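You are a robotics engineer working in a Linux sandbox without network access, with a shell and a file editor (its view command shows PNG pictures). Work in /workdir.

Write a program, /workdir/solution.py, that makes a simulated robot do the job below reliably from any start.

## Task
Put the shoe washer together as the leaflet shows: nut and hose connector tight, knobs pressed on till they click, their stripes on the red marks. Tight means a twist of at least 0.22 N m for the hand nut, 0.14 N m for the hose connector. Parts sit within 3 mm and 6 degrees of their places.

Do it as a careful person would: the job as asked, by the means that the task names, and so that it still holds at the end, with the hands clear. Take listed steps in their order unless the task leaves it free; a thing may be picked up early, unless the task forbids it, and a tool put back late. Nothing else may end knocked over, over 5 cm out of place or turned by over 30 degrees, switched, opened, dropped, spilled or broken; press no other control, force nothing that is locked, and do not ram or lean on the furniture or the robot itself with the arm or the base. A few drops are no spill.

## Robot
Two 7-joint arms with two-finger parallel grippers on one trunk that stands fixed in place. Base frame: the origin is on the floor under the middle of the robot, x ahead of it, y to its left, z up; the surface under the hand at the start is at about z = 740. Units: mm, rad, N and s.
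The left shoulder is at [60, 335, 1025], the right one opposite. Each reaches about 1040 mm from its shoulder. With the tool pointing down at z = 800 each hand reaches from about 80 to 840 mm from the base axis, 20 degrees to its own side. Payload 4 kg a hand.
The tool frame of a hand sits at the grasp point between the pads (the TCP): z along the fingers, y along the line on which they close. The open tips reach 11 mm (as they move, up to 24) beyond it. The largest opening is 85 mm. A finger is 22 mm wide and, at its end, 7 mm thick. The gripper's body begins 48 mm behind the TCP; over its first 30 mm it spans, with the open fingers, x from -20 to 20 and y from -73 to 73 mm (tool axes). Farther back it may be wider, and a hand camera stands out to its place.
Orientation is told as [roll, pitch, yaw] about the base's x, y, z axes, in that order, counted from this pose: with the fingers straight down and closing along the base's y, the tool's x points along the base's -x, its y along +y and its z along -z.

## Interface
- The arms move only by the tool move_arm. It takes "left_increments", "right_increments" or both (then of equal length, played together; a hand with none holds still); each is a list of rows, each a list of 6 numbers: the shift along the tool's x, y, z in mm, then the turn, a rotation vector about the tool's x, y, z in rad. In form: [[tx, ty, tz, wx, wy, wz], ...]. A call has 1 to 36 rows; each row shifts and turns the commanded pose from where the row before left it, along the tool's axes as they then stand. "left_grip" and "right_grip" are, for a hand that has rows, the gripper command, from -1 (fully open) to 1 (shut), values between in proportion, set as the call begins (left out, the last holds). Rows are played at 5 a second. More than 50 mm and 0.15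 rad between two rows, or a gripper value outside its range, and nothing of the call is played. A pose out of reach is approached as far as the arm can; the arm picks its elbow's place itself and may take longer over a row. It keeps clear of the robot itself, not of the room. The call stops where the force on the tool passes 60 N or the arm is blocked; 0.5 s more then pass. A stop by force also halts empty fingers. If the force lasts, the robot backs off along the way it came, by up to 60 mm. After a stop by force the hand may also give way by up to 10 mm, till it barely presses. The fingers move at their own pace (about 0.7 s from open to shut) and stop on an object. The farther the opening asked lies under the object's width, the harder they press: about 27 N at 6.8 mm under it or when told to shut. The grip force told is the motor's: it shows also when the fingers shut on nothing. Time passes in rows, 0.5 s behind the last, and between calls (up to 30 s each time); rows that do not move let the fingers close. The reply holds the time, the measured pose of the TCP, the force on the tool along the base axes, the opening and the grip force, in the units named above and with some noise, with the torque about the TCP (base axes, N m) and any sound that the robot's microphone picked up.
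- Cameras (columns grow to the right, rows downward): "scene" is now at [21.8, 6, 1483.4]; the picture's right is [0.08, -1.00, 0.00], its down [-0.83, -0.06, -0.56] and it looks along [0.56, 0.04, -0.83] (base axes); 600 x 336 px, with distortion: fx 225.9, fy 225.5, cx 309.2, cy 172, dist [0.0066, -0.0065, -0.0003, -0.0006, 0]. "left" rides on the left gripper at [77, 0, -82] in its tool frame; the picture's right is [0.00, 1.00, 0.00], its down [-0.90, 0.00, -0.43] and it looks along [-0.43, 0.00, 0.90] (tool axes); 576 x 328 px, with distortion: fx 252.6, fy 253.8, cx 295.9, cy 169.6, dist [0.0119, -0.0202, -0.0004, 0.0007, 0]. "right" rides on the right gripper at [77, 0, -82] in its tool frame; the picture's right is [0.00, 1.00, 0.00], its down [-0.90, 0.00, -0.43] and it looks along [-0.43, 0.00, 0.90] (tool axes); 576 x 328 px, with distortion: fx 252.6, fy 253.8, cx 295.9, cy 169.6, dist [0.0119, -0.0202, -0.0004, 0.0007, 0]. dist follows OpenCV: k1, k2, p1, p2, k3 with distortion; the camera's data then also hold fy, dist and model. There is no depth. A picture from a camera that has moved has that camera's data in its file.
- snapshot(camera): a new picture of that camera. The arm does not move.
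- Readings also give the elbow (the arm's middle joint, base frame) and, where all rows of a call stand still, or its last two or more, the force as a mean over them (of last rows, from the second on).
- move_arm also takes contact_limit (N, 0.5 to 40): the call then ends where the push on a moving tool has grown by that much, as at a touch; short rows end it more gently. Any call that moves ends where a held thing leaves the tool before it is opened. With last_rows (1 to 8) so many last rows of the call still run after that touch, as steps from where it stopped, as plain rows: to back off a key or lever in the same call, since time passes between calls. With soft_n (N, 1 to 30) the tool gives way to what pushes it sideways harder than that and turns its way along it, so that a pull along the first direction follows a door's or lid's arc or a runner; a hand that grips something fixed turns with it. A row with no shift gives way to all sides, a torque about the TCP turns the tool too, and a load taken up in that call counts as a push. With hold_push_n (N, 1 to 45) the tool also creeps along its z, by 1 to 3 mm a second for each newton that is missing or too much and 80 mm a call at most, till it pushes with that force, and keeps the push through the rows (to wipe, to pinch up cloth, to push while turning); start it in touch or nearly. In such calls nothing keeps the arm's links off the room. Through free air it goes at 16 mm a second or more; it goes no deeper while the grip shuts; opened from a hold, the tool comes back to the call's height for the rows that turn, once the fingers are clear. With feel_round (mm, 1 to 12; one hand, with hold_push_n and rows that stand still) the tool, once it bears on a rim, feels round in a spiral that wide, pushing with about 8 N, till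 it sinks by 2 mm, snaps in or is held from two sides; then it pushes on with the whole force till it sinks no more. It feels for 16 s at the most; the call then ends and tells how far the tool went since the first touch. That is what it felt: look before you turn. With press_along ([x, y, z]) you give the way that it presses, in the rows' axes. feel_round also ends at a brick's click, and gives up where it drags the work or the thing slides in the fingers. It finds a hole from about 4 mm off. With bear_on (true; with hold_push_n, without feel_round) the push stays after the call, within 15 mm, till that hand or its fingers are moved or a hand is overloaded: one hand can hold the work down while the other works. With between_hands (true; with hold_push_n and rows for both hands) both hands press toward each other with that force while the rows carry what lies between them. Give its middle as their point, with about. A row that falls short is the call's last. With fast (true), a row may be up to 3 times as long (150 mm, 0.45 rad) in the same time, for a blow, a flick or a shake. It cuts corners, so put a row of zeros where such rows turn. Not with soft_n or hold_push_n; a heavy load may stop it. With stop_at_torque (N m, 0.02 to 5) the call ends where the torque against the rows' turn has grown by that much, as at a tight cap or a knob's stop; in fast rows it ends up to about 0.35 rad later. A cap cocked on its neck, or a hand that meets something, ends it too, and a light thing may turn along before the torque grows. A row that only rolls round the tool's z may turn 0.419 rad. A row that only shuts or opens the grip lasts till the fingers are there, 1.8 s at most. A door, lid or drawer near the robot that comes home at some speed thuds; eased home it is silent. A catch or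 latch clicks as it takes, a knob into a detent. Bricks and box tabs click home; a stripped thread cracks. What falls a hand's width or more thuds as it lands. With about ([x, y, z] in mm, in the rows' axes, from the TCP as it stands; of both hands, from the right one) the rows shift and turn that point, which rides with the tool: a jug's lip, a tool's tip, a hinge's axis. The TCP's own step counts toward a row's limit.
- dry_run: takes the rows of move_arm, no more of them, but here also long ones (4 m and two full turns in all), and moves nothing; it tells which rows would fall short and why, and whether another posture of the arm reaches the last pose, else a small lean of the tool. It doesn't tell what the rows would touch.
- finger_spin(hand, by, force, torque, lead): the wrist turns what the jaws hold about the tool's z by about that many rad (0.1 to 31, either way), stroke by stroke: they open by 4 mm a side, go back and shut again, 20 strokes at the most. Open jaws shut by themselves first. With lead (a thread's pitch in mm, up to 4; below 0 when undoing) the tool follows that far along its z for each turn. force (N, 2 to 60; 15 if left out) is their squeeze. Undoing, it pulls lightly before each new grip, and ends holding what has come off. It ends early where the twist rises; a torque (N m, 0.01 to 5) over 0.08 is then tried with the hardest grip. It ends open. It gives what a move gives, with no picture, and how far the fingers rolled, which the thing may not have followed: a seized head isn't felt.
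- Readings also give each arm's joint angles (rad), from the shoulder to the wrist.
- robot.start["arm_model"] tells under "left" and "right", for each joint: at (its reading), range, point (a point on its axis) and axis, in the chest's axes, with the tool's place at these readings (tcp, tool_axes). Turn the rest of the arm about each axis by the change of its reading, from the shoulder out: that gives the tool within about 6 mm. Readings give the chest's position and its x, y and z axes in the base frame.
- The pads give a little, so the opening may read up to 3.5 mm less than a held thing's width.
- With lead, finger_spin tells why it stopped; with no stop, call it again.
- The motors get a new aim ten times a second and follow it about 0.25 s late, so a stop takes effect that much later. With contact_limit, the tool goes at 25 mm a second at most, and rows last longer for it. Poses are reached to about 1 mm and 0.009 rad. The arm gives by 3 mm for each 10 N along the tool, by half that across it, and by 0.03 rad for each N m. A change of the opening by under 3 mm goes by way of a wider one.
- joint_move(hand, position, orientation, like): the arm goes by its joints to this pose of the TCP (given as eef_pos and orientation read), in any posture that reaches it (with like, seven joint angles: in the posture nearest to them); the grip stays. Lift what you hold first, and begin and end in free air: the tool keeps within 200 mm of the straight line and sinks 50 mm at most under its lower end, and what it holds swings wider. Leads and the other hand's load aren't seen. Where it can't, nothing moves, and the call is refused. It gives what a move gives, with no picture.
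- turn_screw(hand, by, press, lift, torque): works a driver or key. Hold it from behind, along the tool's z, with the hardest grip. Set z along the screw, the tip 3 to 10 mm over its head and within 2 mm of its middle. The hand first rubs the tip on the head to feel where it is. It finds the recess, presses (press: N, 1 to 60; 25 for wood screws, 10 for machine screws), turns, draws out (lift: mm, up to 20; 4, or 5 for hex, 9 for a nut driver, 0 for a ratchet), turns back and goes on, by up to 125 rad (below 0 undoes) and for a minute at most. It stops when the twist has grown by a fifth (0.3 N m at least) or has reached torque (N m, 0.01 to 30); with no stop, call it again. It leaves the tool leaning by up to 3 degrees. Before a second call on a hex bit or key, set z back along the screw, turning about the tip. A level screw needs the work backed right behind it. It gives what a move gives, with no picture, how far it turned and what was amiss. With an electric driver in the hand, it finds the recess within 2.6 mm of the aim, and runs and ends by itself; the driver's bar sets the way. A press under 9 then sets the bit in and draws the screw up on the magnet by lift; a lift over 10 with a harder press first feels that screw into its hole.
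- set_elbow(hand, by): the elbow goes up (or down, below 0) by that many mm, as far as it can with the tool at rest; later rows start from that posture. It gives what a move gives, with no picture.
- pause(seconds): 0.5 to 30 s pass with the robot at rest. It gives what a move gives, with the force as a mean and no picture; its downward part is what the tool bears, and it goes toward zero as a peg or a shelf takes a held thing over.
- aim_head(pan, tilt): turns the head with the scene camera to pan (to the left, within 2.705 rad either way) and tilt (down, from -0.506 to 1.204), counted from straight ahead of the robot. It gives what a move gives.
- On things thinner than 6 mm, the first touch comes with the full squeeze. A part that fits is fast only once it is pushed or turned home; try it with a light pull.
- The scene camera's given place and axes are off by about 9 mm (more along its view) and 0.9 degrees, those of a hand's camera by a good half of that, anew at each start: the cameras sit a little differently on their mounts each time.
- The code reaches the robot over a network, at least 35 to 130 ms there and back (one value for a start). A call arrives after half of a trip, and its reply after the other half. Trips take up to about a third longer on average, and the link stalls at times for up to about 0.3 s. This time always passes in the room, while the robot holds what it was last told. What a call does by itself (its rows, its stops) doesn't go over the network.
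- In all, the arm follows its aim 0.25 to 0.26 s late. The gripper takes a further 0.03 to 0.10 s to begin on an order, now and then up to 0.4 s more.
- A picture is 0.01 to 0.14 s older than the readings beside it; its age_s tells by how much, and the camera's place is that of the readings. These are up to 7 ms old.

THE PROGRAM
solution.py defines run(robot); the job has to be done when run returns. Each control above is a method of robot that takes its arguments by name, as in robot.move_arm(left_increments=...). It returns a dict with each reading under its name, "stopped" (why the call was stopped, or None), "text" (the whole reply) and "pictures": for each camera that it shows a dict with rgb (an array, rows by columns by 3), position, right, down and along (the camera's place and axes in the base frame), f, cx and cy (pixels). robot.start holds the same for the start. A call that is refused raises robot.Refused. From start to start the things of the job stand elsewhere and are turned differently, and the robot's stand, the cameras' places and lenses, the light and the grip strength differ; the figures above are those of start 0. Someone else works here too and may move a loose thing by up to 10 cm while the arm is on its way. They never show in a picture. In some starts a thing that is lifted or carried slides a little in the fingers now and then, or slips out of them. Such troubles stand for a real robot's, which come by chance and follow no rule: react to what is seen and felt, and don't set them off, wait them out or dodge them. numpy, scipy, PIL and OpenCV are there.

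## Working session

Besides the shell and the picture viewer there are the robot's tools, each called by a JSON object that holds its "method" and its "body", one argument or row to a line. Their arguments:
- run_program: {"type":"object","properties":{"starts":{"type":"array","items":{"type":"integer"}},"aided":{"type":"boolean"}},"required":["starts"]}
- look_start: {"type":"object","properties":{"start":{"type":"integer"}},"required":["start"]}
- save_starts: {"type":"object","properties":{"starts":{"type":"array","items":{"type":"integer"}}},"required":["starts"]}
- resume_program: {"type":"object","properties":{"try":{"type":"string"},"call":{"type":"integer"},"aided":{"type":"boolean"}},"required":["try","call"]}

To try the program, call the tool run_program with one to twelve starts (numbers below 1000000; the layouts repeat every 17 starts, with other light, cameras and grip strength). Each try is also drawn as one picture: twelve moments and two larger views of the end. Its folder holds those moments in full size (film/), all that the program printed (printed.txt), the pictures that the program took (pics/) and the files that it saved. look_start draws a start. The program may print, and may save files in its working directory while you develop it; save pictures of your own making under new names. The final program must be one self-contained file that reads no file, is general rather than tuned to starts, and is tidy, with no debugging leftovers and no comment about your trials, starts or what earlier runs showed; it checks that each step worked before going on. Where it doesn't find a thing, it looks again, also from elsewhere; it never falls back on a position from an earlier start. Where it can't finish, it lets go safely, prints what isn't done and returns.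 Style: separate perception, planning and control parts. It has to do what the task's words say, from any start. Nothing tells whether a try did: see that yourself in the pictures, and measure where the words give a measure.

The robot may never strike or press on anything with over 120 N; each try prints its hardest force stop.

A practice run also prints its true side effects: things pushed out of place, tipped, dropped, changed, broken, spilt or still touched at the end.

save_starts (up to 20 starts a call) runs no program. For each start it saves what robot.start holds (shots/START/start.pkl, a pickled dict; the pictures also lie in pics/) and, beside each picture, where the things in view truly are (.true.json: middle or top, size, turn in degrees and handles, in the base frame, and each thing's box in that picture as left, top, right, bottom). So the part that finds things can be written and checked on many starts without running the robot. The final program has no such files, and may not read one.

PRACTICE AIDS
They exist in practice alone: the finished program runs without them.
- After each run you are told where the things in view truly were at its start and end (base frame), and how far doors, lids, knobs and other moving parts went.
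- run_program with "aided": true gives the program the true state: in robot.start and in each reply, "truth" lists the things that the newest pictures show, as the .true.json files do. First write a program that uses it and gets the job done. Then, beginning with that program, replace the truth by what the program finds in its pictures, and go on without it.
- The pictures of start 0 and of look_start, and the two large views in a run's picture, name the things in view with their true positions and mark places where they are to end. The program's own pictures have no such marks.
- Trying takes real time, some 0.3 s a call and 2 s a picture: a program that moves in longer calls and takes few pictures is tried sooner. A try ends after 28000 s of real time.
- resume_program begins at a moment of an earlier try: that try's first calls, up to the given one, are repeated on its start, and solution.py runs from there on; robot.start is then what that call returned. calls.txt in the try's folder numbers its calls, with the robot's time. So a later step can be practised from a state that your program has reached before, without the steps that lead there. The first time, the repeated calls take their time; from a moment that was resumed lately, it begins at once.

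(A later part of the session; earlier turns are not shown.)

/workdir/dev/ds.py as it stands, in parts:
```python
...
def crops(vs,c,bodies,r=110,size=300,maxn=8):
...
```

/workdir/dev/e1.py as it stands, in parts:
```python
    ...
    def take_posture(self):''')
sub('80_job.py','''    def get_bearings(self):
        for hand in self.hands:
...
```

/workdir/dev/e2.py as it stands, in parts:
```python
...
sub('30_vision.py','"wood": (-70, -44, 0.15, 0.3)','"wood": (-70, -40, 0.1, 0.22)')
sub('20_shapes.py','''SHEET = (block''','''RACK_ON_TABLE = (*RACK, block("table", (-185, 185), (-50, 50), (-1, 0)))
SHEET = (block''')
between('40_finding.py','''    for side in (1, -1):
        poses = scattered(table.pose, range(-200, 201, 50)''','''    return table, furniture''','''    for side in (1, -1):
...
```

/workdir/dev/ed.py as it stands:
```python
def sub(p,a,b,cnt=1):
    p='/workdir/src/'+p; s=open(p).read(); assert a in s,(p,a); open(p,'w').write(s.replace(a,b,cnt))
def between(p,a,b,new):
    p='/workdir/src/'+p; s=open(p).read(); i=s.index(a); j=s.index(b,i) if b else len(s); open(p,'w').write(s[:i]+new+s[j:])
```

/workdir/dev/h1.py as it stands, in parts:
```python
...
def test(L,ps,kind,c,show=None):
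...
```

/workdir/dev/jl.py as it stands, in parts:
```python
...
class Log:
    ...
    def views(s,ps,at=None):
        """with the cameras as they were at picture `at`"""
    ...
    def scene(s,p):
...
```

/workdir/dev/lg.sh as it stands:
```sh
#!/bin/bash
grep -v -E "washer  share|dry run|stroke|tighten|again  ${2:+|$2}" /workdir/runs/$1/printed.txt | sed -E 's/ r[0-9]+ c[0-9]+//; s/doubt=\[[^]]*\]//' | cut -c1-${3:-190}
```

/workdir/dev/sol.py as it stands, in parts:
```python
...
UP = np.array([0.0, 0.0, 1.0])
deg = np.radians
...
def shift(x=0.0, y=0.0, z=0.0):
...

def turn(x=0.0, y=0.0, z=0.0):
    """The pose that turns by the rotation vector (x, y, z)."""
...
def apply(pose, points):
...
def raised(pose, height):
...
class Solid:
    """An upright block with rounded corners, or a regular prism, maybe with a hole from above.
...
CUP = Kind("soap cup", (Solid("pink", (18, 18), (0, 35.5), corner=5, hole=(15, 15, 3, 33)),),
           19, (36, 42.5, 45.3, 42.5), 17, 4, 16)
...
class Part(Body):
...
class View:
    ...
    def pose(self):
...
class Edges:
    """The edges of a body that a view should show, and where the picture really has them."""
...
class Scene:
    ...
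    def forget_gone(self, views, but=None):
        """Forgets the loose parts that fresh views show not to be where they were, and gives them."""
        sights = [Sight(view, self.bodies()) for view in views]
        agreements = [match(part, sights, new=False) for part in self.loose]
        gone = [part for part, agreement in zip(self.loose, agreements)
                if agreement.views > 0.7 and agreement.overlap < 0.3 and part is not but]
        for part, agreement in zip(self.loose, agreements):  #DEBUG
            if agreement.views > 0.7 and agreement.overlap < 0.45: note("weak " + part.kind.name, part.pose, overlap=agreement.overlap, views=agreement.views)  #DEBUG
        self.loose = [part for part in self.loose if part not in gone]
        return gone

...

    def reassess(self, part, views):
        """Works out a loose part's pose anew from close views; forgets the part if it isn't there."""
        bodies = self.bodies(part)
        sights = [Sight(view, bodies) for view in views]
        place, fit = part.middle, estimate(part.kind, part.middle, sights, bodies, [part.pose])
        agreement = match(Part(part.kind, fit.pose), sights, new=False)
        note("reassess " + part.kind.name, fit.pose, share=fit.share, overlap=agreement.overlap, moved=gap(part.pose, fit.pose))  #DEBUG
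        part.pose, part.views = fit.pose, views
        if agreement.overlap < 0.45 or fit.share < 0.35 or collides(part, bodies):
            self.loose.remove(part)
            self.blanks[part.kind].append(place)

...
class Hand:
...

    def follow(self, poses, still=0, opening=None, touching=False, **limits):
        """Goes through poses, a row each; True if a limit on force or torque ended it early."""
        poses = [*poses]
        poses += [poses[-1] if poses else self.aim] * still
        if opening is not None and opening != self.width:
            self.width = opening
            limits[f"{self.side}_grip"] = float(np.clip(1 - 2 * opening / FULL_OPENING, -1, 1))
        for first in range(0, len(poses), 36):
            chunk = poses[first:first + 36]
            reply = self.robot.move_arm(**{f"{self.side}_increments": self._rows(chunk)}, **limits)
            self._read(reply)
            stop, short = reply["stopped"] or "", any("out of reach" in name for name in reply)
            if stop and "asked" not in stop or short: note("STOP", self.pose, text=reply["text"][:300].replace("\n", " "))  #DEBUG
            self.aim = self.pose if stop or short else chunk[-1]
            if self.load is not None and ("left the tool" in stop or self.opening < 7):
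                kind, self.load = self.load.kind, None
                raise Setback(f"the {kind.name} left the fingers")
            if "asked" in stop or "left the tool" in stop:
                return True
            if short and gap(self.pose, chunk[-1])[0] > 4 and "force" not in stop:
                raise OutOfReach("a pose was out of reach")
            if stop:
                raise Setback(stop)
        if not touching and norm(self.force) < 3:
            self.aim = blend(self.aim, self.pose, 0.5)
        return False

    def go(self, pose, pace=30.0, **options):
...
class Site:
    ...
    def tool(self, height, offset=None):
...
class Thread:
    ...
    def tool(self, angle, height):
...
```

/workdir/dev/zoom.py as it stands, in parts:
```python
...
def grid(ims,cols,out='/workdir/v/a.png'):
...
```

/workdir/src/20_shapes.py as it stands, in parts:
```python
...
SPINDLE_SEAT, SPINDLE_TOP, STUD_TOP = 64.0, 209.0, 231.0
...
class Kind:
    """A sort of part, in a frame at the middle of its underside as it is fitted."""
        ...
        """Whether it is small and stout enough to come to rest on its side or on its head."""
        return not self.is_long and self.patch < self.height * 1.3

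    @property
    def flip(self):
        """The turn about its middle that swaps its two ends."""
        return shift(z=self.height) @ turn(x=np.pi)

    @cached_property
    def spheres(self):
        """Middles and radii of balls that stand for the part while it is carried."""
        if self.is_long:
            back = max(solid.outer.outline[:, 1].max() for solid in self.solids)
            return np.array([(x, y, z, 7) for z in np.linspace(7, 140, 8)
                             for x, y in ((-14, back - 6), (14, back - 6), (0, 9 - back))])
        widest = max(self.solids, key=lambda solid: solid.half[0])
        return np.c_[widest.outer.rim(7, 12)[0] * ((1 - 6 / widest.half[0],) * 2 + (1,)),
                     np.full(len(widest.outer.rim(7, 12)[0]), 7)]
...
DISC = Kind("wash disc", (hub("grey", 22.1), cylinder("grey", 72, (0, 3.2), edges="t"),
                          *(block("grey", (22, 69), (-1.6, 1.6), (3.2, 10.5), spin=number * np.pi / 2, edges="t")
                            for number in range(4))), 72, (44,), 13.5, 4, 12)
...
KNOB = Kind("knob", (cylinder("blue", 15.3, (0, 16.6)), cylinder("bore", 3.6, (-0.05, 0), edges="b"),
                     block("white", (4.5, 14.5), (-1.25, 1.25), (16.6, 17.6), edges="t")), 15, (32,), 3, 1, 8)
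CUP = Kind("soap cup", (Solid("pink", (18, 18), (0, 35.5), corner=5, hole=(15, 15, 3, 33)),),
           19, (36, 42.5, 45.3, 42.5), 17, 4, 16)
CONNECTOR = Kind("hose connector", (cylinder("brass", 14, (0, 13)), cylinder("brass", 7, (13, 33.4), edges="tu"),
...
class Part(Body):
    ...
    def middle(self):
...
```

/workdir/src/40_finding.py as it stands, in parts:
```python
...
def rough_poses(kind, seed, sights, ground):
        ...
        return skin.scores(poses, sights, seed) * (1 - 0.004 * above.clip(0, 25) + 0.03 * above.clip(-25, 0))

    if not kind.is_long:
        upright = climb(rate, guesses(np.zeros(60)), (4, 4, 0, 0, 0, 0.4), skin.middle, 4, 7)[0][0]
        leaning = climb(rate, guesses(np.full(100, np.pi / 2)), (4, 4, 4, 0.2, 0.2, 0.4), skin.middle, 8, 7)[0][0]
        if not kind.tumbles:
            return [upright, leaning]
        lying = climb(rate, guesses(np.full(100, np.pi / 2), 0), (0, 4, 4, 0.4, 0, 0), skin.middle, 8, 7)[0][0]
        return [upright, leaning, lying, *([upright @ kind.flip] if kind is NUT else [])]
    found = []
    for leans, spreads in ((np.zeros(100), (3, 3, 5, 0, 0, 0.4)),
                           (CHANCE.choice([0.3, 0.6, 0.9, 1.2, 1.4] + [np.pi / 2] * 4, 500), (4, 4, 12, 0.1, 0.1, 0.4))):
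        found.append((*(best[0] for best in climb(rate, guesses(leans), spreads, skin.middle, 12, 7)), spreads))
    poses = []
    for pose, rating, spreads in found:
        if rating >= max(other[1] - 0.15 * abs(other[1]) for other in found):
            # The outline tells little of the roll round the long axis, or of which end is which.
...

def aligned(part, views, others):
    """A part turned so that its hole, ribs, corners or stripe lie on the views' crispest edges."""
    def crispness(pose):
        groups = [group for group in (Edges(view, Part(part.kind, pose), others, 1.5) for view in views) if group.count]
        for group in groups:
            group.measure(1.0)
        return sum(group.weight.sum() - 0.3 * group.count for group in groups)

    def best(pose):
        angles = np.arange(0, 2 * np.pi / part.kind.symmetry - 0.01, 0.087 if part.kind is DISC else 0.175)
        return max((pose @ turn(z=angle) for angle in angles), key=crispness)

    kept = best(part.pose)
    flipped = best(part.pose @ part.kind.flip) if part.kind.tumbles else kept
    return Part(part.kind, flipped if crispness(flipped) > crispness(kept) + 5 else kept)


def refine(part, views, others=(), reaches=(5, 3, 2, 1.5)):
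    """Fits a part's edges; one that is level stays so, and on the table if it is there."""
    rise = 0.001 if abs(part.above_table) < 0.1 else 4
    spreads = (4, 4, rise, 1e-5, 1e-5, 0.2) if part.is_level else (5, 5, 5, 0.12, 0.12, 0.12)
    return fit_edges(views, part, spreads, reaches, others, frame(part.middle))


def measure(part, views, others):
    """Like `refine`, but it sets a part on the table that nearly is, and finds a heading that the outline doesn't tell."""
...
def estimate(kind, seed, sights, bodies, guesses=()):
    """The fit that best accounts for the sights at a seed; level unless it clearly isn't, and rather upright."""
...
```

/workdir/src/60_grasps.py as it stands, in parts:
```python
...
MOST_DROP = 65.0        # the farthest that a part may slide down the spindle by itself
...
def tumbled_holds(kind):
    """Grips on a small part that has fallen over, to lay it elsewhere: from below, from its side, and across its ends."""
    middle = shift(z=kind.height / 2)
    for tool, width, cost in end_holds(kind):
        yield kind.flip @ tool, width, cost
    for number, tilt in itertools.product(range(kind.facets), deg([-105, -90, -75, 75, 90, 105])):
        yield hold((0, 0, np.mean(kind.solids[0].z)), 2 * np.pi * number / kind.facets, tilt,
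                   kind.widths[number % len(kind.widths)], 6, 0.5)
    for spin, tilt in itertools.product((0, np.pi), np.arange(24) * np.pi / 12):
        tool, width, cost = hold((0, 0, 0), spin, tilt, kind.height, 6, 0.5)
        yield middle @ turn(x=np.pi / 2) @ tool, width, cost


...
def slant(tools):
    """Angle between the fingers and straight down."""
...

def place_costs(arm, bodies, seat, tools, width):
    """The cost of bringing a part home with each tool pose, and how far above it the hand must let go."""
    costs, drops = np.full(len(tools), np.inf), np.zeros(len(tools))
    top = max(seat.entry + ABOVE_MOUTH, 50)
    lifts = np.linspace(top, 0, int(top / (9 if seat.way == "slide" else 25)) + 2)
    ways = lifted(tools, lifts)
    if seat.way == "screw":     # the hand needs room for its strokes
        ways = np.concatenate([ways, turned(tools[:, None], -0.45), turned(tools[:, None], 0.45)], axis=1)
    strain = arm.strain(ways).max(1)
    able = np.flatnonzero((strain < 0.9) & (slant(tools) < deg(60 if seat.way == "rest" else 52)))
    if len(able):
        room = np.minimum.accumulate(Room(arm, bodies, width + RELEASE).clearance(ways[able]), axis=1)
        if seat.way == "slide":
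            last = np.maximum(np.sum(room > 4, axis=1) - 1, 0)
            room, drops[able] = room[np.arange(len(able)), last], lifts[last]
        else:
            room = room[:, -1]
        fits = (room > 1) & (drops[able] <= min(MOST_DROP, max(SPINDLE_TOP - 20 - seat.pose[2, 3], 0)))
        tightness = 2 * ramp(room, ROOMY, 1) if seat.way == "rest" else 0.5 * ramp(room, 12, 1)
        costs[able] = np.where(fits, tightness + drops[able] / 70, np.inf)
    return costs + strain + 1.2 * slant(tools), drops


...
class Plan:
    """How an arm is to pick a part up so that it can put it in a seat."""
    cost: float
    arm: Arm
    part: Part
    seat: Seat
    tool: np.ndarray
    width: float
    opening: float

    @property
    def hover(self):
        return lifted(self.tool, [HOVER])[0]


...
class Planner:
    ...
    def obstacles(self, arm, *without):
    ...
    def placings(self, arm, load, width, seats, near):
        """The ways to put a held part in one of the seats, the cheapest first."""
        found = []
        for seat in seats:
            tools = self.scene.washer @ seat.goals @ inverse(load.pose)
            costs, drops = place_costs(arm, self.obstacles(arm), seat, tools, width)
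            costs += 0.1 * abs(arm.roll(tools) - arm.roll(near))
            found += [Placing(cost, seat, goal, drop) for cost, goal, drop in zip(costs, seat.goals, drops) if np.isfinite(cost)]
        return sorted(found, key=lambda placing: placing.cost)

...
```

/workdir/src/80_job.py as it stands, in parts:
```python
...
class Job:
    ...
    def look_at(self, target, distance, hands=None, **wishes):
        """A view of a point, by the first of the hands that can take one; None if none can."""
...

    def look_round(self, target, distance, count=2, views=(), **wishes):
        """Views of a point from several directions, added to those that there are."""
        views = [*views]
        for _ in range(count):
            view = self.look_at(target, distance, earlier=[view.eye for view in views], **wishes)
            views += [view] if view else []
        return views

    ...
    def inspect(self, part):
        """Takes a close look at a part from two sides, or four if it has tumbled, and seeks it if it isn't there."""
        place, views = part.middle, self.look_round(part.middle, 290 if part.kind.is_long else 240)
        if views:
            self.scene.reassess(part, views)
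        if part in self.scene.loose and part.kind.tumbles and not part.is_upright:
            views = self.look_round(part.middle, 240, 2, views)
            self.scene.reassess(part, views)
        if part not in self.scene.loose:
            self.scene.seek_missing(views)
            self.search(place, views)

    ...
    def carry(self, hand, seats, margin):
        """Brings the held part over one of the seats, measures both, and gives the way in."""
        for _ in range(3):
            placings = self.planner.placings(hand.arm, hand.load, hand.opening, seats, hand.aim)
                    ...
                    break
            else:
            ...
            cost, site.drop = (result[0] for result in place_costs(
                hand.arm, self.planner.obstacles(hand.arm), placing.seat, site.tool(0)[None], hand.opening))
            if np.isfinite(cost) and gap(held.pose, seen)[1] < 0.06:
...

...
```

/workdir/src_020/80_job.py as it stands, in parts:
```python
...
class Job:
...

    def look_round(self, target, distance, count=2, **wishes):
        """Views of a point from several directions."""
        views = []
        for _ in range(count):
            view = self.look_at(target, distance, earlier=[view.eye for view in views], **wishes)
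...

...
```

```bash
cd /workdir/dev; grep -A12 "p100 grip" ../runs/022_start0/printed.txt | cut -c1-260; ./lg.sh 022_start2 "laid|found [^kshc]|calib|orient|lower|ELBOW|thread|confirm|seated|held|grip  " 125 | sed -E 's/ yaw [-0-9.]+//; s/side=//; s/opening=/o/; s/ F=.*//; s/ moved=.*//; s/slip=\[[-0. ]*\]/noslip/; s/\.[0-9]+,/,/g; s/reassess/re/; s/share=//; s/overlap=//; s/ seat=.*//' | awk 'NR>7' | head -150
```

```text
t896 r886 c469 p100 grip  blocked=False opening=31.90 width=32.00 F=[0.27 -0.12 0.25] M=[0.00 -0.02 -0.03] off=[0.01 -0.33 -0.53 -0.00 0.11 0.05]
t912 r902 c475 p101 held knob  slip=[0.01 0.04 0.03 0.00 -0.01 -0.62] slant=0.23 drop=0.00 w=31.90 q=[0.22 0.90 -0.60 0.61 0.46 1.72 2.59]
t912 r902 c475 p101 washer  share=0.93 moved=[-0.27 0.52 -0.08] doubt=[0.04 0.09 0.03]
Trying again: the knob didn't go in.
t917 r909 c478 p102 held knob  slip=[0.14 0.01 -5.65 0.03 1.71 0.61] slant=0.16 drop=0.00 w=31.90 q=[-0.28 0.68 -0.43 1.77 0.37 0.78 2.02]
t922 r914 c480 p102 SEARCH  missing=[knob] place=[641.70 99.50 1028.50]
t922 r914 c480 p102 SEARCH  missing=[knob] place=[641.70 99.50 1028.50]
t960 r944 c497 p106 found knob @[518.1, 323.6, 740.0] yaw 46.0 lean 0 m=[0.92 0.80 1.00]
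t971 r955 c503 p108 reassess knob @[518.2, 324.2, 740.1] yaw 47.3 lean 0 share=0.88 overlap=0.88 moved=[0.60 0.02]
t984 r964 c506 p108 plan knob @[518.4, 319.9, 768.6] yaw 92.3 lean 166 side=left cost=1.05 slant=14.00 opening=54.00 seat=[190.00 100.00 235.00] way=click
t984 r966 c507 p109 confirm knob @[518.0, 325.8, 740.0] yaw 43.1 lean 0 share=0.91 overlap=0.91 views=1.00 moved=[1.08 1.21 -0.00 -0.00 0.00 -4.19]
t993 r975 c514 p109 grip  blocked=False opening=31.70 width=32.00 F=[-0.19 0.06 0.11] M=[0.03 -0.01 0.00] off=[-0.48 -0.77 0.01 0.21 -0.08 0.07]
t1001 r989 c519 p110 held knob  slip=[0.12 0.02 0.60 0.01 0.14 -0.01] slant=13.81 drop=0.00 w=31.70 q=[0.64 0.74 0.38 0.86 -0.04 1.47 -1.15]
t133 p23 HARNESS tip hand nut @[575, 151, 740.0] lean 0 tilt=1.57 plans=46
t218 p27 re hand nut @[586, 544, 740.0] lean 0 0.94 0.89
t218 p27 HARNESS tip hand nut @[586, 544, 740.0] lean 0 tilt=1.57 plans=201
t262 p31 re hand nut @[586, 544, 740.0] lean 0 0.96 0.88
t262 p31 HARNESS tip hand nut @[586, 544, 740.0] lean 0 tilt=1.57 plans=14
t306 p35 re hand nut @[592, 533, 761.0] lean 90 0.91 0.88
t315 p37 re hand nut @[592, 533, 760.3] lean 90 0.91 0.89
t315 p37 HARNESS tip hand nut @[592, 533, 760.3] lean 90 tilt=3.14 plans=29
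t366 p41 re hand nut @[586, 543, 763.0] lean 180 0.80 0.80
t374 p43 re hand nut @[587, 543, 763.0] lean 180 0.86 0.85
t374 p43 SEARCH  missing=[hand nut] place=[587.04 543.36 751.50]
t387 p46 found hand nut @[587, 543, 763.0] lean 180 m=[0.69 3.00 0.96]
t387 p46 HARNESS tip soap cup @[679, -31, 740.0] lean 0 tilt=1.57 plans=10
t442 p50 re soap cup @[736, -26, 740.0] lean 0 0.98 0.77
t442 p50 HARNESS tip soap cup @[736, -26, 740.0] lean 0 tilt=1.57 plans=8
t487 p54 re soap cup @[735, -26, 740.0] lean 0 0.97 0.75
t487 p54 HARNESS tip soap cup @[735, -26, 740.0] lean 0 tilt=1.57 plans=28
t540 p58 re soap cup @[741, 19, 758.0] lean 90 0.82 0.84
t551 p60 re soap cup @[740, 20, 758.0] lean 90 0.83 0.87
t551 p60 HARNESS tip soap cup @[740, 20, 758.0] lean 90 tilt=3.14 plans=1
t606 p64 re soap cup @[591, 410, 758.0] lean 90 0.75 0.86
t615 p66 re soap cup @[592, 409, 758.0] lean 90 0.71 0.89
t615 p66 HARNESS tip soap cup @[592, 409, 758.0] lean 90 tilt=3.14 plans=15
t658 p70 re soap cup @[579, 375, 758.0] lean 90 0.60 0.72
t670 p72 re soap cup @[580, 375, 758.0] lean 90 0.69 0.81
t670 p72 HARNESS tip soap cup @[580, 375, 758.0] lean 90 tilt=3.14 plans=3
t718 p76 re soap cup @[526, 154, 775.5] lean 180 0.65 0.77
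t740 p78 re soap cup @[522, 137, 758.0] lean 90 0.51 0.82
t740 p78 HARNESS tip soap cup @[522, 137, 758.0] lean 90 tilt=3.14 plans=3
harness setback harness
t792 p82 re soap cup @[518, 170, 758.0] lean 90 0.51 0.76
t815 p84 re soap cup @[534, 138, 758.0] lean 90 0.52 0.78
t815 p84 HARNESS tip soap cup @[534, 138, 758.0] lean 90 tilt=3.14 plans=6
t846 p87 re soap cup @[511, 145, 758.0] lean 90 0.54 0.87
t862 p89 re soap cup @[525, 154, 775.5] lean 180 0.54 0.83
harness setback moved
t882 p91 re soap cup @[525, 154, 775.5] lean 180 0.63 0.75
t905 p93 re soap cup @[526, 154, 775.5] lean 180 0.56 0.78
t905 p93 SEARCH  missing=[soap cup] place=[526.39 154.07 757.75]
t920 p96 found soap cup @[534, 138, 758.0] lean 90 m=[0.72 2.63 0.78]
t920 p96 HARNESS tip spacer @[421, 206, 740.0] lean 0 tilt=1.57 plans=56
t985 p100 re spacer @[740, 10, 757.0] lean 90 0.79 0.83
t1002 p102 re spacer @[740, 10, 757.0] lean 90 0.82 0.79
t1002 p102 SEARCH  missing=[spacer] place=[737.51 2.96 757.00]
t1025 p105 found spacer @[735, -4, 757.1] lean 90 m=[0.75 3.00 0.98]
t1025 p105 HARNESS DONE  
t1044 p105 plan wash disc @[303, 205, 778.2] lean 153 right cost=2.52 slant=27.00 o66.00
t1085 p108 plan black brush ring @[399, -300, 780.7] lean 180 right cost=1.61 slant=0.00 o62.00 sea
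t1129 p113 re spacer @[735, -4, 757.1] lean 90 0.95 0.79
t1142 p115 re spacer @[735, -4, 757.1] lean 90 0.90 0.82
t1155 p115 plan spacer @[341, 445, 768.3] lean 166 left cost=1.41 slant=14.00 o56.70
t1199 p118 plan orange brush ring @[553, -306, 780.7] lean 180 right cost=0.32 slant=0.00 o62.00 se
t1246 p121 plan spacer @[735, 3, 775.4] lean 170 left cost=1.94 slant=9.64 o37.50
t1285 p125 re spacer @[413, 213, 757.0] lean 90 0.91 0.81
t1295 p127 re spacer @[413, 213, 757.0] lean 90 0.90 0.74
t1317 p127 plan spacer @[388, 224, 769.4] lean 136 right cost=3.71 slant=44.28 o56.70
t1372 p131 re spacer @[615, -295, 740.0] lean 0 0.99 0.84
t1376 p131 plan spacer @[615, -295, 766.3] lean 180 right cost=0.28 slant=0.00 o56.70
t1412 p134 plan yellow brush ring @[293, -309, 782.7] lean 166 right cost=0.81 slant=14.00 o62.00 se
t1449 p139 re hand nut @[579, 548, 754.7] lean 93 0.42 0.50
t1458 p141 re hand nut @[587, 543, 763.0] lean 180 0.88 0.68
t1466 p141 plan hand nut @[589, 553, 768.0] lean 143 left cost=2.48 slant=37.00 o64.00
t1504 p145 re hand nut @[582, 551, 761.0] lean 90 0.88 0.90
t1513 p147 re hand nut @[582, 551, 761.0] lean 90 0.86 0.88
t1530 p147 plan hand nut @[597, 529, 772.8] lean 136 left cost=2.71 slant=44.00 o64.00
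t1568 p151 re hand nut @[590, 542, 740.0] lean 0 0.99 0.89
t1575 p151 plan hand nut @[590, 542, 765.9] lean 180 left cost=0.15 slant=0.00 o64.00
t1773 p156 re soap cup @[517, 170, 758.0] lean 90 0.54 0.77
t1798 p158 re soap cup @[518, 170, 758.0] lean 90 0.51 0.79
t1816 p158 plan soap cup @[525, 154, 775.3] lean 180 left cost=0.93 slant=0.00 o57.50
t1850 p162 re soap cup @[406, 213, 775.5] lean 180 0.56 0.79
t1869 p164 re soap cup @[413, 197, 758.0] lean 90 0.50 0.81
t1884 p164 plan soap cup @[405, 213, 775.3] lean 180 left cost=1.36 slant=0.00 o57.50
t1891 p167 re soap cup @[413, 197, 758.0] lean 90 0.55 0.83
t1910 p169 re soap cup @[406, 213, 775.5] lean 180 0.58 0.80
Trying again: the soap cup wasn't where it had been.
t1940 p169 plan soap cup @[406, 213, 780.2] lean 180 right cost=0.57 slant=0.00 o58.00
t1979 p173 re soap cup @[525, -327, 775.5] lean 180 0.56 0.78
t1992 p175 re soap cup @[524, -327, 775.5] lean 180 0.56 0.83
t2009 p175 plan soap cup @[524, -327, 780.2] lean 180 right cost=0.21 slant=0.00 o58.00
t2018 p178 re soap cup @[540, -321, 758.0] lean 90 0.47 0.82
t2034 p180 re soap cup @[523, -327, 775.5] lean 180 0.59 0.87
Trying again: the soap cup wasn't where it had been.
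t2060 p180 plan soap cup @[523, -327, 780.2] lean 180 right cost=0.00 slant=0.00 o58.00
t2066 p183 re soap cup @[540, -318, 758.0] lean 90 0.57 0.78
t2078 p185 re soap cup @[540, -318, 758.0] lean 90 0.56 0.84
Trying again: the soap cup wasn't where it had been.
t2088 p185 plan soap cup @[505, -337, 772.1] lean 145 right cost=2.26 slant=35.00 o58.00
t2105 p188 re soap cup @[532, -343, 758.0] lean 90 0.54 0.82
t2120 p190 re soap cup @[523, -327, 775.5] lean 180 0.56 0.86
Trying again: the soap cup wasn't where it had been.
t2120 p190 SKIP STEP  



.............................................................................................................................
```

```bash
cd /workdir/dev; export OMP_NUM_THREADS=1 OPENBLAS_NUM_THREADS=1; python3 - <<'E'
from jl import *
L=Log(22,2); c=np.array([524,-327,758.]); P=Part(CUP,shift(524,-327,775.5)@turn(z=deg(-152.7))@turn(x=np.pi))
vs=L.views(list(range(172,181)))
ims=crops(vs,c,[],r=40,size=220,maxn=6)+crops(vs,c,[P],r=40,size=220,maxn=6)
L=Log(22,0); ims+=crops(L.views(list(range(141,157))),(634,-396,758),[],r=40,size=220,maxn=6)
grid(ims,6)
E
```

```text
(no output)
```

View /workdir/v/a.png

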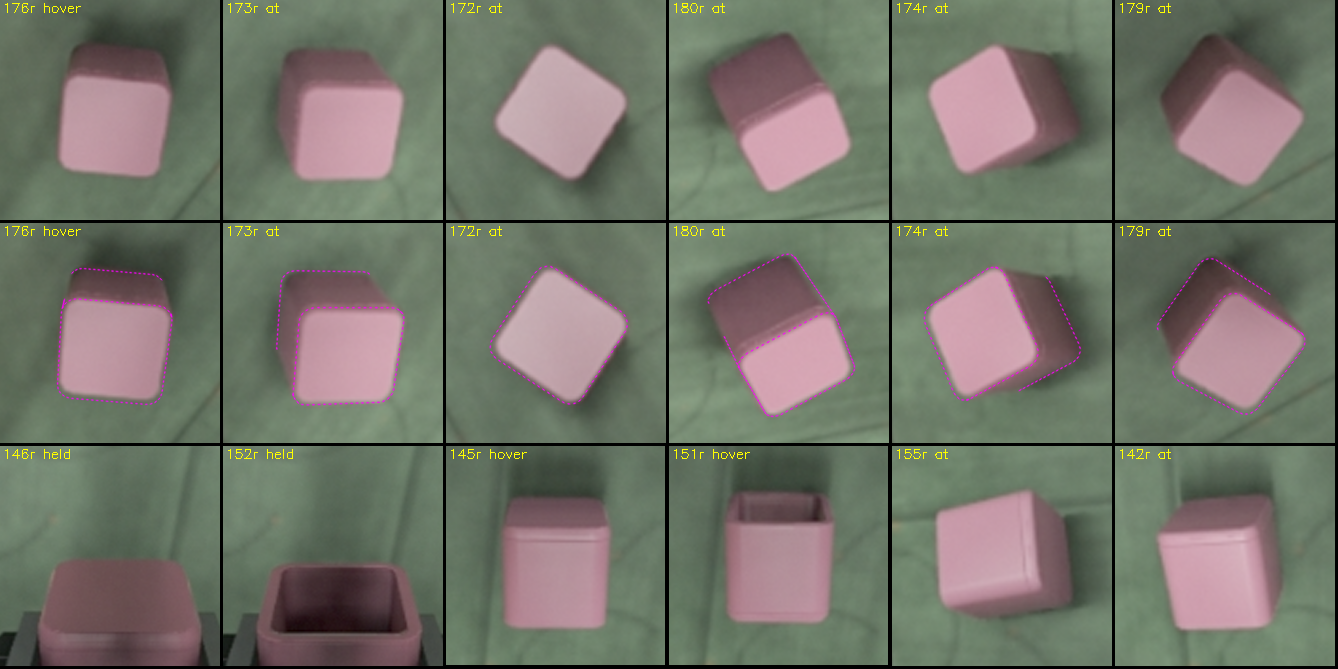

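```bash
cd /workdir/dev; export OMP_NUM_THREADS=1 OPENBLAS_NUM_THREADS=1; python3 - <<'E'
from ed import *
sub('80_job.py','''    def look_round(self, target, distance, count=2, views=(), **wishes):
        """Views of a point from several directions, added to those that there are."""
        views = [*views]
''','''    def look_round(self, target, distance, count=2, **wishes):
        """Views of a point from several directions."""
        views = []
''')
sub('80_job.py','''            views = self.look_round(part.middle, 240, 2, views)
            self.scene.reassess(part, views)''','''            wishes = [apply(turn(z=side) @ turn(y=0.7), UP) for side in deg([60, 180, 300])]
            views = [*filter(None, (self.look_at(part.middle, 240, wish=wish) for wish in wishes)), *views]
            self.scene.reassess(part, views)''')
sub('80_job.py','''from two sides, or four if it has tumbled, and seeks''','''from two sides, or all round if it has tumbled, and seeks''')
sub('20_shapes.py','''CUP = Kind("soap cup", (Solid("pink", (18, 18), (0, 35.5), corner=5, hole=(15, 15, 3, 33)),),
           19, (36, 42.5, 45.3, 42.5), 17, 4, 16)''','''CUP = Kind("soap cup", (Solid("pink", (18, 18), (1.5, 35.5), corner=5, hole=(15, 15, 3, 33)),
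                        Solid("pink", (16.7, 16.7), (0, 1.5), corner=4, edges="b")),
           19, (36, 42.5, 45.3, 42.5), 17, 4, 16)''')
between('20_shapes.py','''    @property
    def flip(self):''','''    @cached_property
    def spheres''','''    def tipped(self, x=0.0, y=0.0):
        """The pose that turns it about its middle."""
        return shift(z=self.height / 2) @ turn(x, y) @ shift(z=-self.height / 2)

''')
between('40_finding.py','def aligned(','def refine(','''def aligned(part, views, others):
    """A level part turned so that its hole, ribs, corners or stripe lie on the views' crispest edges."""
    kind = part.kind

    def crispness(pose):
        groups = [group for group in (Edges(view, Part(kind, pose), others, 1.5) for view in views) if group.count]
        for group in groups:
            group.measure(1.0)
        return sum(group.weight.sum() - 0.3 * group.count for group in groups)

    def best(pose):
        step = np.pi / 4 if abs(pose[2, 2]) < 0.5 else 0.087 if kind is DISC else 0.175     # on its side it lies on a flat
        return max((pose @ turn(z=angle) for angle in np.arange(0, 2 * np.pi / kind.symmetry - 0.01, step)), key=crispness)

    tips = [(np.pi, 0), *(deg([(90, 0), (-90, 0), (0, 90), (0, -90)]) if kind is CUP else ())] if kind.tumbles else []
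    kept = best(part.pose)
    poses = [kept, *(best(part.pose @ kind.tipped(*tip)) for tip in tips)]
    return Part(kind, max(poses, key=lambda pose: crispness(pose) + 5 * (pose is kept)))


''')
sub('40_finding.py','upright @ kind.flip]','upright @ kind.tipped(np.pi)]')
sub('60_grasps.py','yield kind.flip @ tool','yield kind.tipped(np.pi) @ tool')
sub('60_grasps.py','''def place_costs(arm, bodies, seat, tools, width):
    """The cost of bringing a part home with each tool pose, and how far above it the hand must let go."""''','''def place_costs(arm, bodies, seat, tools, width, slack=0.0):
    """The cost of bringing a part home with each tool pose, and how far above it the hand must let go.

    With a `slack` of 1 the bounds are a little wider, as befits a part that is in the hand already.
    """''')
sub('60_grasps.py','able = np.flatnonzero((strain < 0.9) & (slant(tools) < deg(60 if seat.way == "rest" else 52)))','able = np.flatnonzero((strain < 0.9 + 0.15 * slack) & (slant(tools) < deg((60 if seat.way == "rest" else 52) + 4 * slack)))')
sub('60_grasps.py','fits = (room > 1) & (drops[able] <= min(MOST_DROP, max(SPINDLE_TOP - 20 - seat.pose[2, 3], 0)))','fits = (room > 1 - slack) & (drops[able] <= min(MOST_DROP + 5 * slack, max(SPINDLE_TOP - 20 - seat.pose[2, 3], 0)))')
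sub('60_grasps.py','place_costs(arm, self.obstacles(arm), seat, tools, width)','place_costs(arm, self.obstacles(arm), seat, tools, width, 1)')
sub('80_job.py','site.tool(0)[None], hand.opening))','site.tool(0)[None], hand.opening, 1))')
E
cd ..; python3 build.py -n; cd dev; cat > h3.py <<'E'
from h1 import *
ims=[]
L=Log(22,2)
for ps_ in ([172,173],[174,175],[177,178],[179,180],[172,174,179,180],[184,185,189,190]): P=test(L,ps_,CUP,[524,-327,758.],ims if len(ps_)>2 else None)
L=Log(22,0)
for ps_ in ([141,142],[143,144],[141,142,143,144],[147,148],[149,150],[147,148,149,150],[153,154,155,156]): P=test(L,ps_,CUP,[634,-396,758.],ims if len(ps_)>2 else None)
for ps_ in ([112,113,114,115],): P=test(L,ps_,KNOB,[517,594,755.],ims); print(P.pose[:3,:3].round(2))
for ps_ in ([159,160],[76,77]): P=test(L if ps_[0]>100 else Log(21,0),ps_,CUP,[635,-395,758.] if ps_[0]>100 else [448,-326,758.],ims)
grid(ims,8)
E
python3 h3.py
```

```text
[172, 173] soap cup [ 524.7 -326.8  757.8] lean 180 ax [ 0. -0. -1.] [(90, -151, 2090, 0.57), (89, -152, 2068, 0.59), (180, -75, 2083, 0.73)] 0.9s
[174, 175] soap cup [ 524.6 -327.8  757.7] lean 180 ax [-0. -0. -1.] [(180, -124, 3078, 0.62), (89, -65, 3010, 0.62), (180, -150, 3064, 0.71)] 0.7s
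[177, 178] soap cup [ 524.7 -328.2  757.7] lean 180 ax [-0. -0. -1.] [(180, -177, 2428, 0.67), (88, -64, 2356, 0.53), (180, 150, 2328, 0.63)] 0.7s
[179, 180] soap cup [ 524.6 -327.6  757.5] lean 180 ax [ 0. -0. -1.] [(90, 26, 3212, 0.65), (91, -160, 3063, 0.53), (180, -35, 3232, 0.73)] 0.7s
[172, 174, 179, 180] soap cup [ 524.5 -327.6  757.4] lean 180 ax [ 0.  0. -1.] [(180, -77, 5310, 0.68), (177, -104, 5206, 0.69), (180, 18, 5319, 0.68)] 1.8s
[184, 185, 189, 190] soap cup [ 524.7 -327.8  757.7] lean 180 ax [-0. -0. -1.] [(180, -139, 6305, 0.73), (178, -66, 6245, 0.72), (180, 126, 6303, 0.72)] 1.8s
[141, 142] soap cup [ 635.2 -395.6  758.3] lean 90 ax [-0.12  0.99 -0.  ] [(90, -84, 3082, 0.76), (90, 97, 3110, 0.89), (90, -84, 3083, 0.74)] 0.9s
[143, 144] soap cup [ 635.4 -395.4  758. ] lean 90 ax [-0.13  0.99  0.  ] [(90, -83, 2284, 0.69), (84, -99, 1970, 0.42), (90, 97, 2324, 0.83)] 0.7s
[141, 142, 143, 144] soap cup [ 635.3 -395.4  758. ] lean 90 ax [-0.12  0.99  0.  ] [(90, 97, 5443, 0.85), (90, 97, 5435, 0.84), (90, 97, 5447, 0.86)] 1.8s
[147, 148] soap cup [ 634.5 -396.4  758. ] lean 90 ax [ 0.13 -0.99 -0.  ] [(90, -83, 2649, 0.77), (90, 98, 2622, 0.68), (90, -83, 2647, 0.79)] 0.9s
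[149, 150] soap cup [ 635.4 -396.4  758. ] lean 90 ax [ 0.13 -0.99 -0.  ] [(90, 98, 3193, 0.74), (91, 97, 3188, 0.73), (90, -83, 3194, 0.82)] 0.7s
[147, 148, 149, 150] soap cup [ 635.2 -396.6  757.3] lean 90 ax [ 0.13 -0.99  0.  ] [(90, -83, 5863, 0.81), (91, 98, 5804, 0.7), (90, -83, 5869, 0.77)] 1.3s
[153, 154, 155, 156] soap cup [ 634.5 -396.2  757.6] lean 90 ax [-0.14  0.99 -0.  ] [(90, 98, 5293, 0.82), (91, 97, 5293, 0.79), (90, 98, 5284, 0.8)] 1.8s
[112, 113, 114, 115] knob [518.  594.6 755.3] lean 90 ax [ 0.64 -0.76 -0.  ] [(0, -153, 1615, 0.37), (89, 130, 2586, 0.78), (90, -50, 2590, 0.79)] 1.5s
[[-0.76 -0.    0.64]
 [-0.64  0.   -0.76]
 [-0.   -1.   -0.  ]]
[159, 160] soap cup [ 635.7 -395.9  757.4] lean 0 ax [-0. -0.  1.] [(0, -106, 1919, 0.95), (1, -115, 1910, 0.92), (0, -151, 1923, 0.95)] 0.9s
[76, 77] soap cup [ 448.2 -326.3  757.7] lean 0 ax [0. 0. 1.] [(0, 28, 2235, 0.96), (87, -97, 2244, 0.55), (0, 123, 2233, 0.95)] 0.7s
```

View /workdir/v/a.png

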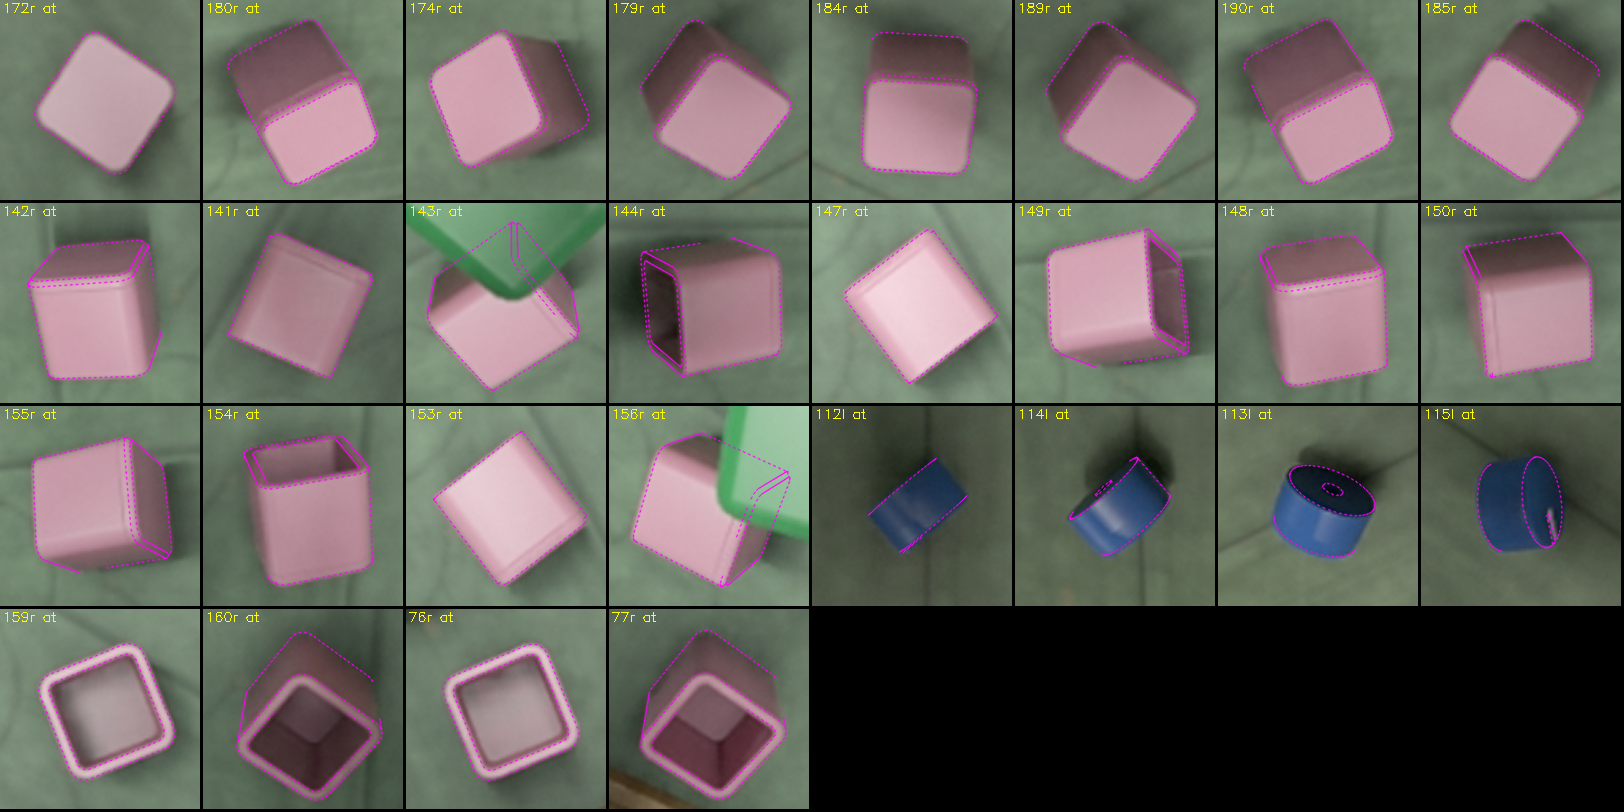

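```bash
cd /workdir/dev; export OMP_NUM_THREADS=1 OPENBLAS_NUM_THREADS=1; python3 - <<'E'
from ed import *
between('40_finding.py','def measure(','def estimate(','''def grounded(part):
    """A part set on the table, if it nearly is."""
    return Part(part.kind, raised(part.pose, -part.above_table)) if part.above_table < 4 else part


def measure(part, views, others):
    """Like `refine`, but for a level part it also finds what the outline doesn't tell."""
    fit = refine(part, views, others)
    part = Part(part.kind, fit.pose)
    if not part.is_level:
        return fit
    if part.kind.symmetry and not part.kind.is_long:
        part = aligned(grounded(part), views, others)
    return refine(grounded(part), views, others, (2, 1.5, 1.5))


''')
E
cd ..; for f in src/*.py; do awk -v f=$(basename $f) 'length($0)>120 && $0 !~ /#DEBUG$/ {print f":"NR": "$0}' $f; done
```

```text
20_shapes.py:233:     finger += [(x, *np.add((y, z), share * np.subtract((12.7, -80), (y, z))), 8) for x in (-12, 12) for share in (0, 0.3)]
30_vision.py:228:         return np.concatenate([group.misses(inverse(group.view.pose @ mounts.get(id(group.view.camera), np.eye(4))) @ at)
40_finding.py:8: LOOKS_LIKE = {**{colour: (*SHADES,) for colour in (*SHADES, "mesh", "wall")}, **{colour: (*SHADES, "blue") for colour in BLUISH},
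40_finding.py:48:             accounted = cv2.resize(self.accounted(colour).astype(np.uint8), gain.shape[::-1], interpolation=cv2.INTER_NEAREST)
40_finding.py:81:         depth, index, normals = (table.reshape(*pixels.shape[:2], -1) for table in part.cast(view.eye, view.rays(pixels)))
40_finding.py:107:     scales = [norm(sight.view.eye - (part.middle if place is None else place)) / sight.view.focus[0] for sight in sights]
40_finding.py:120:         self.outlooks = np.c_[np.sqrt(1 - height ** 2)[:, None] * np.c_[np.cos(2.4 * steps), np.sin(2.4 * steps)], height]
40_finding.py:136:         self.shown = np.array([body.cast(eye, unit(self.points - eye))[0] > norm(self.points - eye) - 1 for eye in eyes])
40_finding.py:185:     poses, ratings = climb(lambda tried: skin.scores(tried @ attitude, sights, place), poses, spreads, np.zeros(3), 10, 10)
40_finding.py:245:                            (CHANCE.choice([0.3, 0.6, 0.9, 1.2, 1.4] + [np.pi / 2] * 4, 500), (4, 4, 12, 0.1, 0.1, 0.4))):
40_finding.py:254:                 poses.append(climb(rate, np.array(variants), np.multiply(spreads, (0.7,) * 5 + (0.4,)), skin.middle, 5)[0][0])
40_finding.py:269:         step = np.pi / 4 if abs(pose[2, 2]) < 0.5 else 0.087 if kind is DISC else 0.175     # on its side it lies on a flat
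40_finding.py:270:         return max((pose @ turn(z=angle) for angle in np.arange(0, 2 * np.pi / kind.symmetry - 0.01, step)), key=crispness)
40_finding.py:309:         return gain + abs(gain) * (0.5 * fit.share + (0.1 if kind.is_long else 0.25) * part.is_level + 0.05 * part.is_upright)
40_finding.py:364:     """Fits a part between the fingers.  It may have slid or tipped, but only a fit that is better by `margin` counts."""
40_finding.py:397:         white = np.concatenate([sample(view.evidence("white"), view.project(points)[None])[0][view.sees(points)] for view in views])
40_finding.py:421:         fit = fit_edges(views, Body(WASHER, washer), np.multiply(LEVEL, 8), (12, 8, 5, 3, 2, 1.5), cameras=[camera], spacing=5)
40_finding.py:432:     table = Body(TABLE, locate(TABLE, sights, scattered(level, range(-100, 251, 50), range(-250, 251, 50), (0,)), 25)[0])
45_scene.py:44:         counts = {kind: sum(seat.kind is kind for seat in self.vacant()) - len(self.parts(kind)) for kind in SEARCH_ORDER}
45_scene.py:56:         fit = fit_edges([*tub_views, *near], Body(WASHER, self.washer), np.multiply(LEVEL, 3), (3, 2, 1.5), cameras=cameras)
45_scene.py:102:         if share < 0.55 or moved > 10 or agreement.overlap < (0.2 if part.views and moved < 1.5 else max(0.3, 1 - share)):
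45_scene.py:110:             fit = fit_edges([view], Body(WASHER, self.washer), np.multiply(LEVEL, spread), reaches, [*self.fitted(), *others])
50_paths.py:149:         for slant, tilt in sorted(itertools.product(slants, (0, 0.3, 0.55)), key=lambda way: norm(way[0]) + 1.5 * way[1]):
60_grasps.py:36:     for (number, (width, depth)), tilt, height in itertools.product(enumerate(sides), deg([72, 90, 108]), (55, 85, 115)):
60_grasps.py:43:     """Grips on a small part that has fallen over, to lay it elsewhere: from below, from its side, and across its ends."""
60_grasps.py:102:     able = np.flatnonzero((strain < 0.9 + 0.15 * slack) & (slant(tools) < deg((60 if seat.way == "rest" else 52) + 4 * slack)))
60_grasps.py:110:         fits = (room > 1 - slack) & (drops[able] <= min(MOST_DROP + 5 * slack, max(SPINDLE_TOP - 20 - seat.pose[2, 3], 0)))
60_grasps.py:121:         _, firsts, copies = np.unique(chosen.round(2).reshape(-1, 16) + 0.0, return_index=True, return_inverse=True, axis=0)
60_grasps.py:208:                 plans = [*self._relays([part for part in parts if lean(part.pose) >= least], tilt, onward, limit), *plans]
60_grasps.py:217:                         for plan in self.plans([part], self.resting_places(arm, part, tilt), [arm])), key=lambda plan: plan.cost)
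60_grasps.py:224:         return sorted((plan for plan in found if onward.get(plan.seat, np.inf) < limit), key=lambda plan: plan.cost + onward[plan.seat])
60_grasps.py:233:             found += [Placing(cost, seat, goal, drop) for cost, goal, drop in zip(costs, seat.goals, drops) if np.isfinite(cost)]
60_grasps.py:242:         costs = norm(spots[:, :2] - handy) / 250 + 2 * ramp(room, 130 if tilt else 90, 25) + np.where(room < 25, np.inf, 0)
75_fitting.py:29:         """The force on the part's underside, in the seat's axes; across a long part the wrist's torque tells it best."""
75_fitting.py:105:         if clicked() or hand.go(site.tool(pressed + 5), 3, touching=True, contact_limit=2.5) and site.height < pressed + 3:
80_job.py:44:             if self.drive(hand, raised(perch, self.PERCH_FLOOR - self.room(hand).heights(perch)[0])) and hand.take_posture():
80_job.py:70:         for hand in hands or sorted(self.hands, key=lambda hand: norm(hand.aim[:2, 3] - target[:2]) - 300 * side * hand.arm.sign):
80_job.py:72:                 if self.travel(hand, pose, FULL_OPENING if hand.load is None and hand.aim[2, 3] > TABLE_HEIGHT + 280 else None):
80_job.py:90:             views = [self.look_at(target, 290, [hand], roll=roll, wish=apply(turn(z=side) @ turn(y=0.4), UP), floor=self.SURVEY_FLOOR)
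80_job.py:105:         middle, across = self.scene.washer[:3, 3] + (*offset, 0), (215, 430, 640) if hand.side == "left" else (-50, -270, -480)
80_job.py:149:         """Takes a close look at a part from two sides, or all round if it has tumbled, and seeks it if it isn't there."""
80_job.py:276:         elif seat.way != "screw" or screw_home(site, Room(hand.arm, self.planner.obstacles(hand.arm), hand.opening + RELEASE)):
80_job.py:327:         if not any(self.put_in(hand, self.planner.resting_places(hand.arm, held, tilt)) for tilt in (STANDING, LYING, INVERTED)):
80_job.py:431:     print("Not fitted: " + ", ".join(seat.kind.name for seat in vacant) + "." if vacant else "The shoe washer is together.")
```

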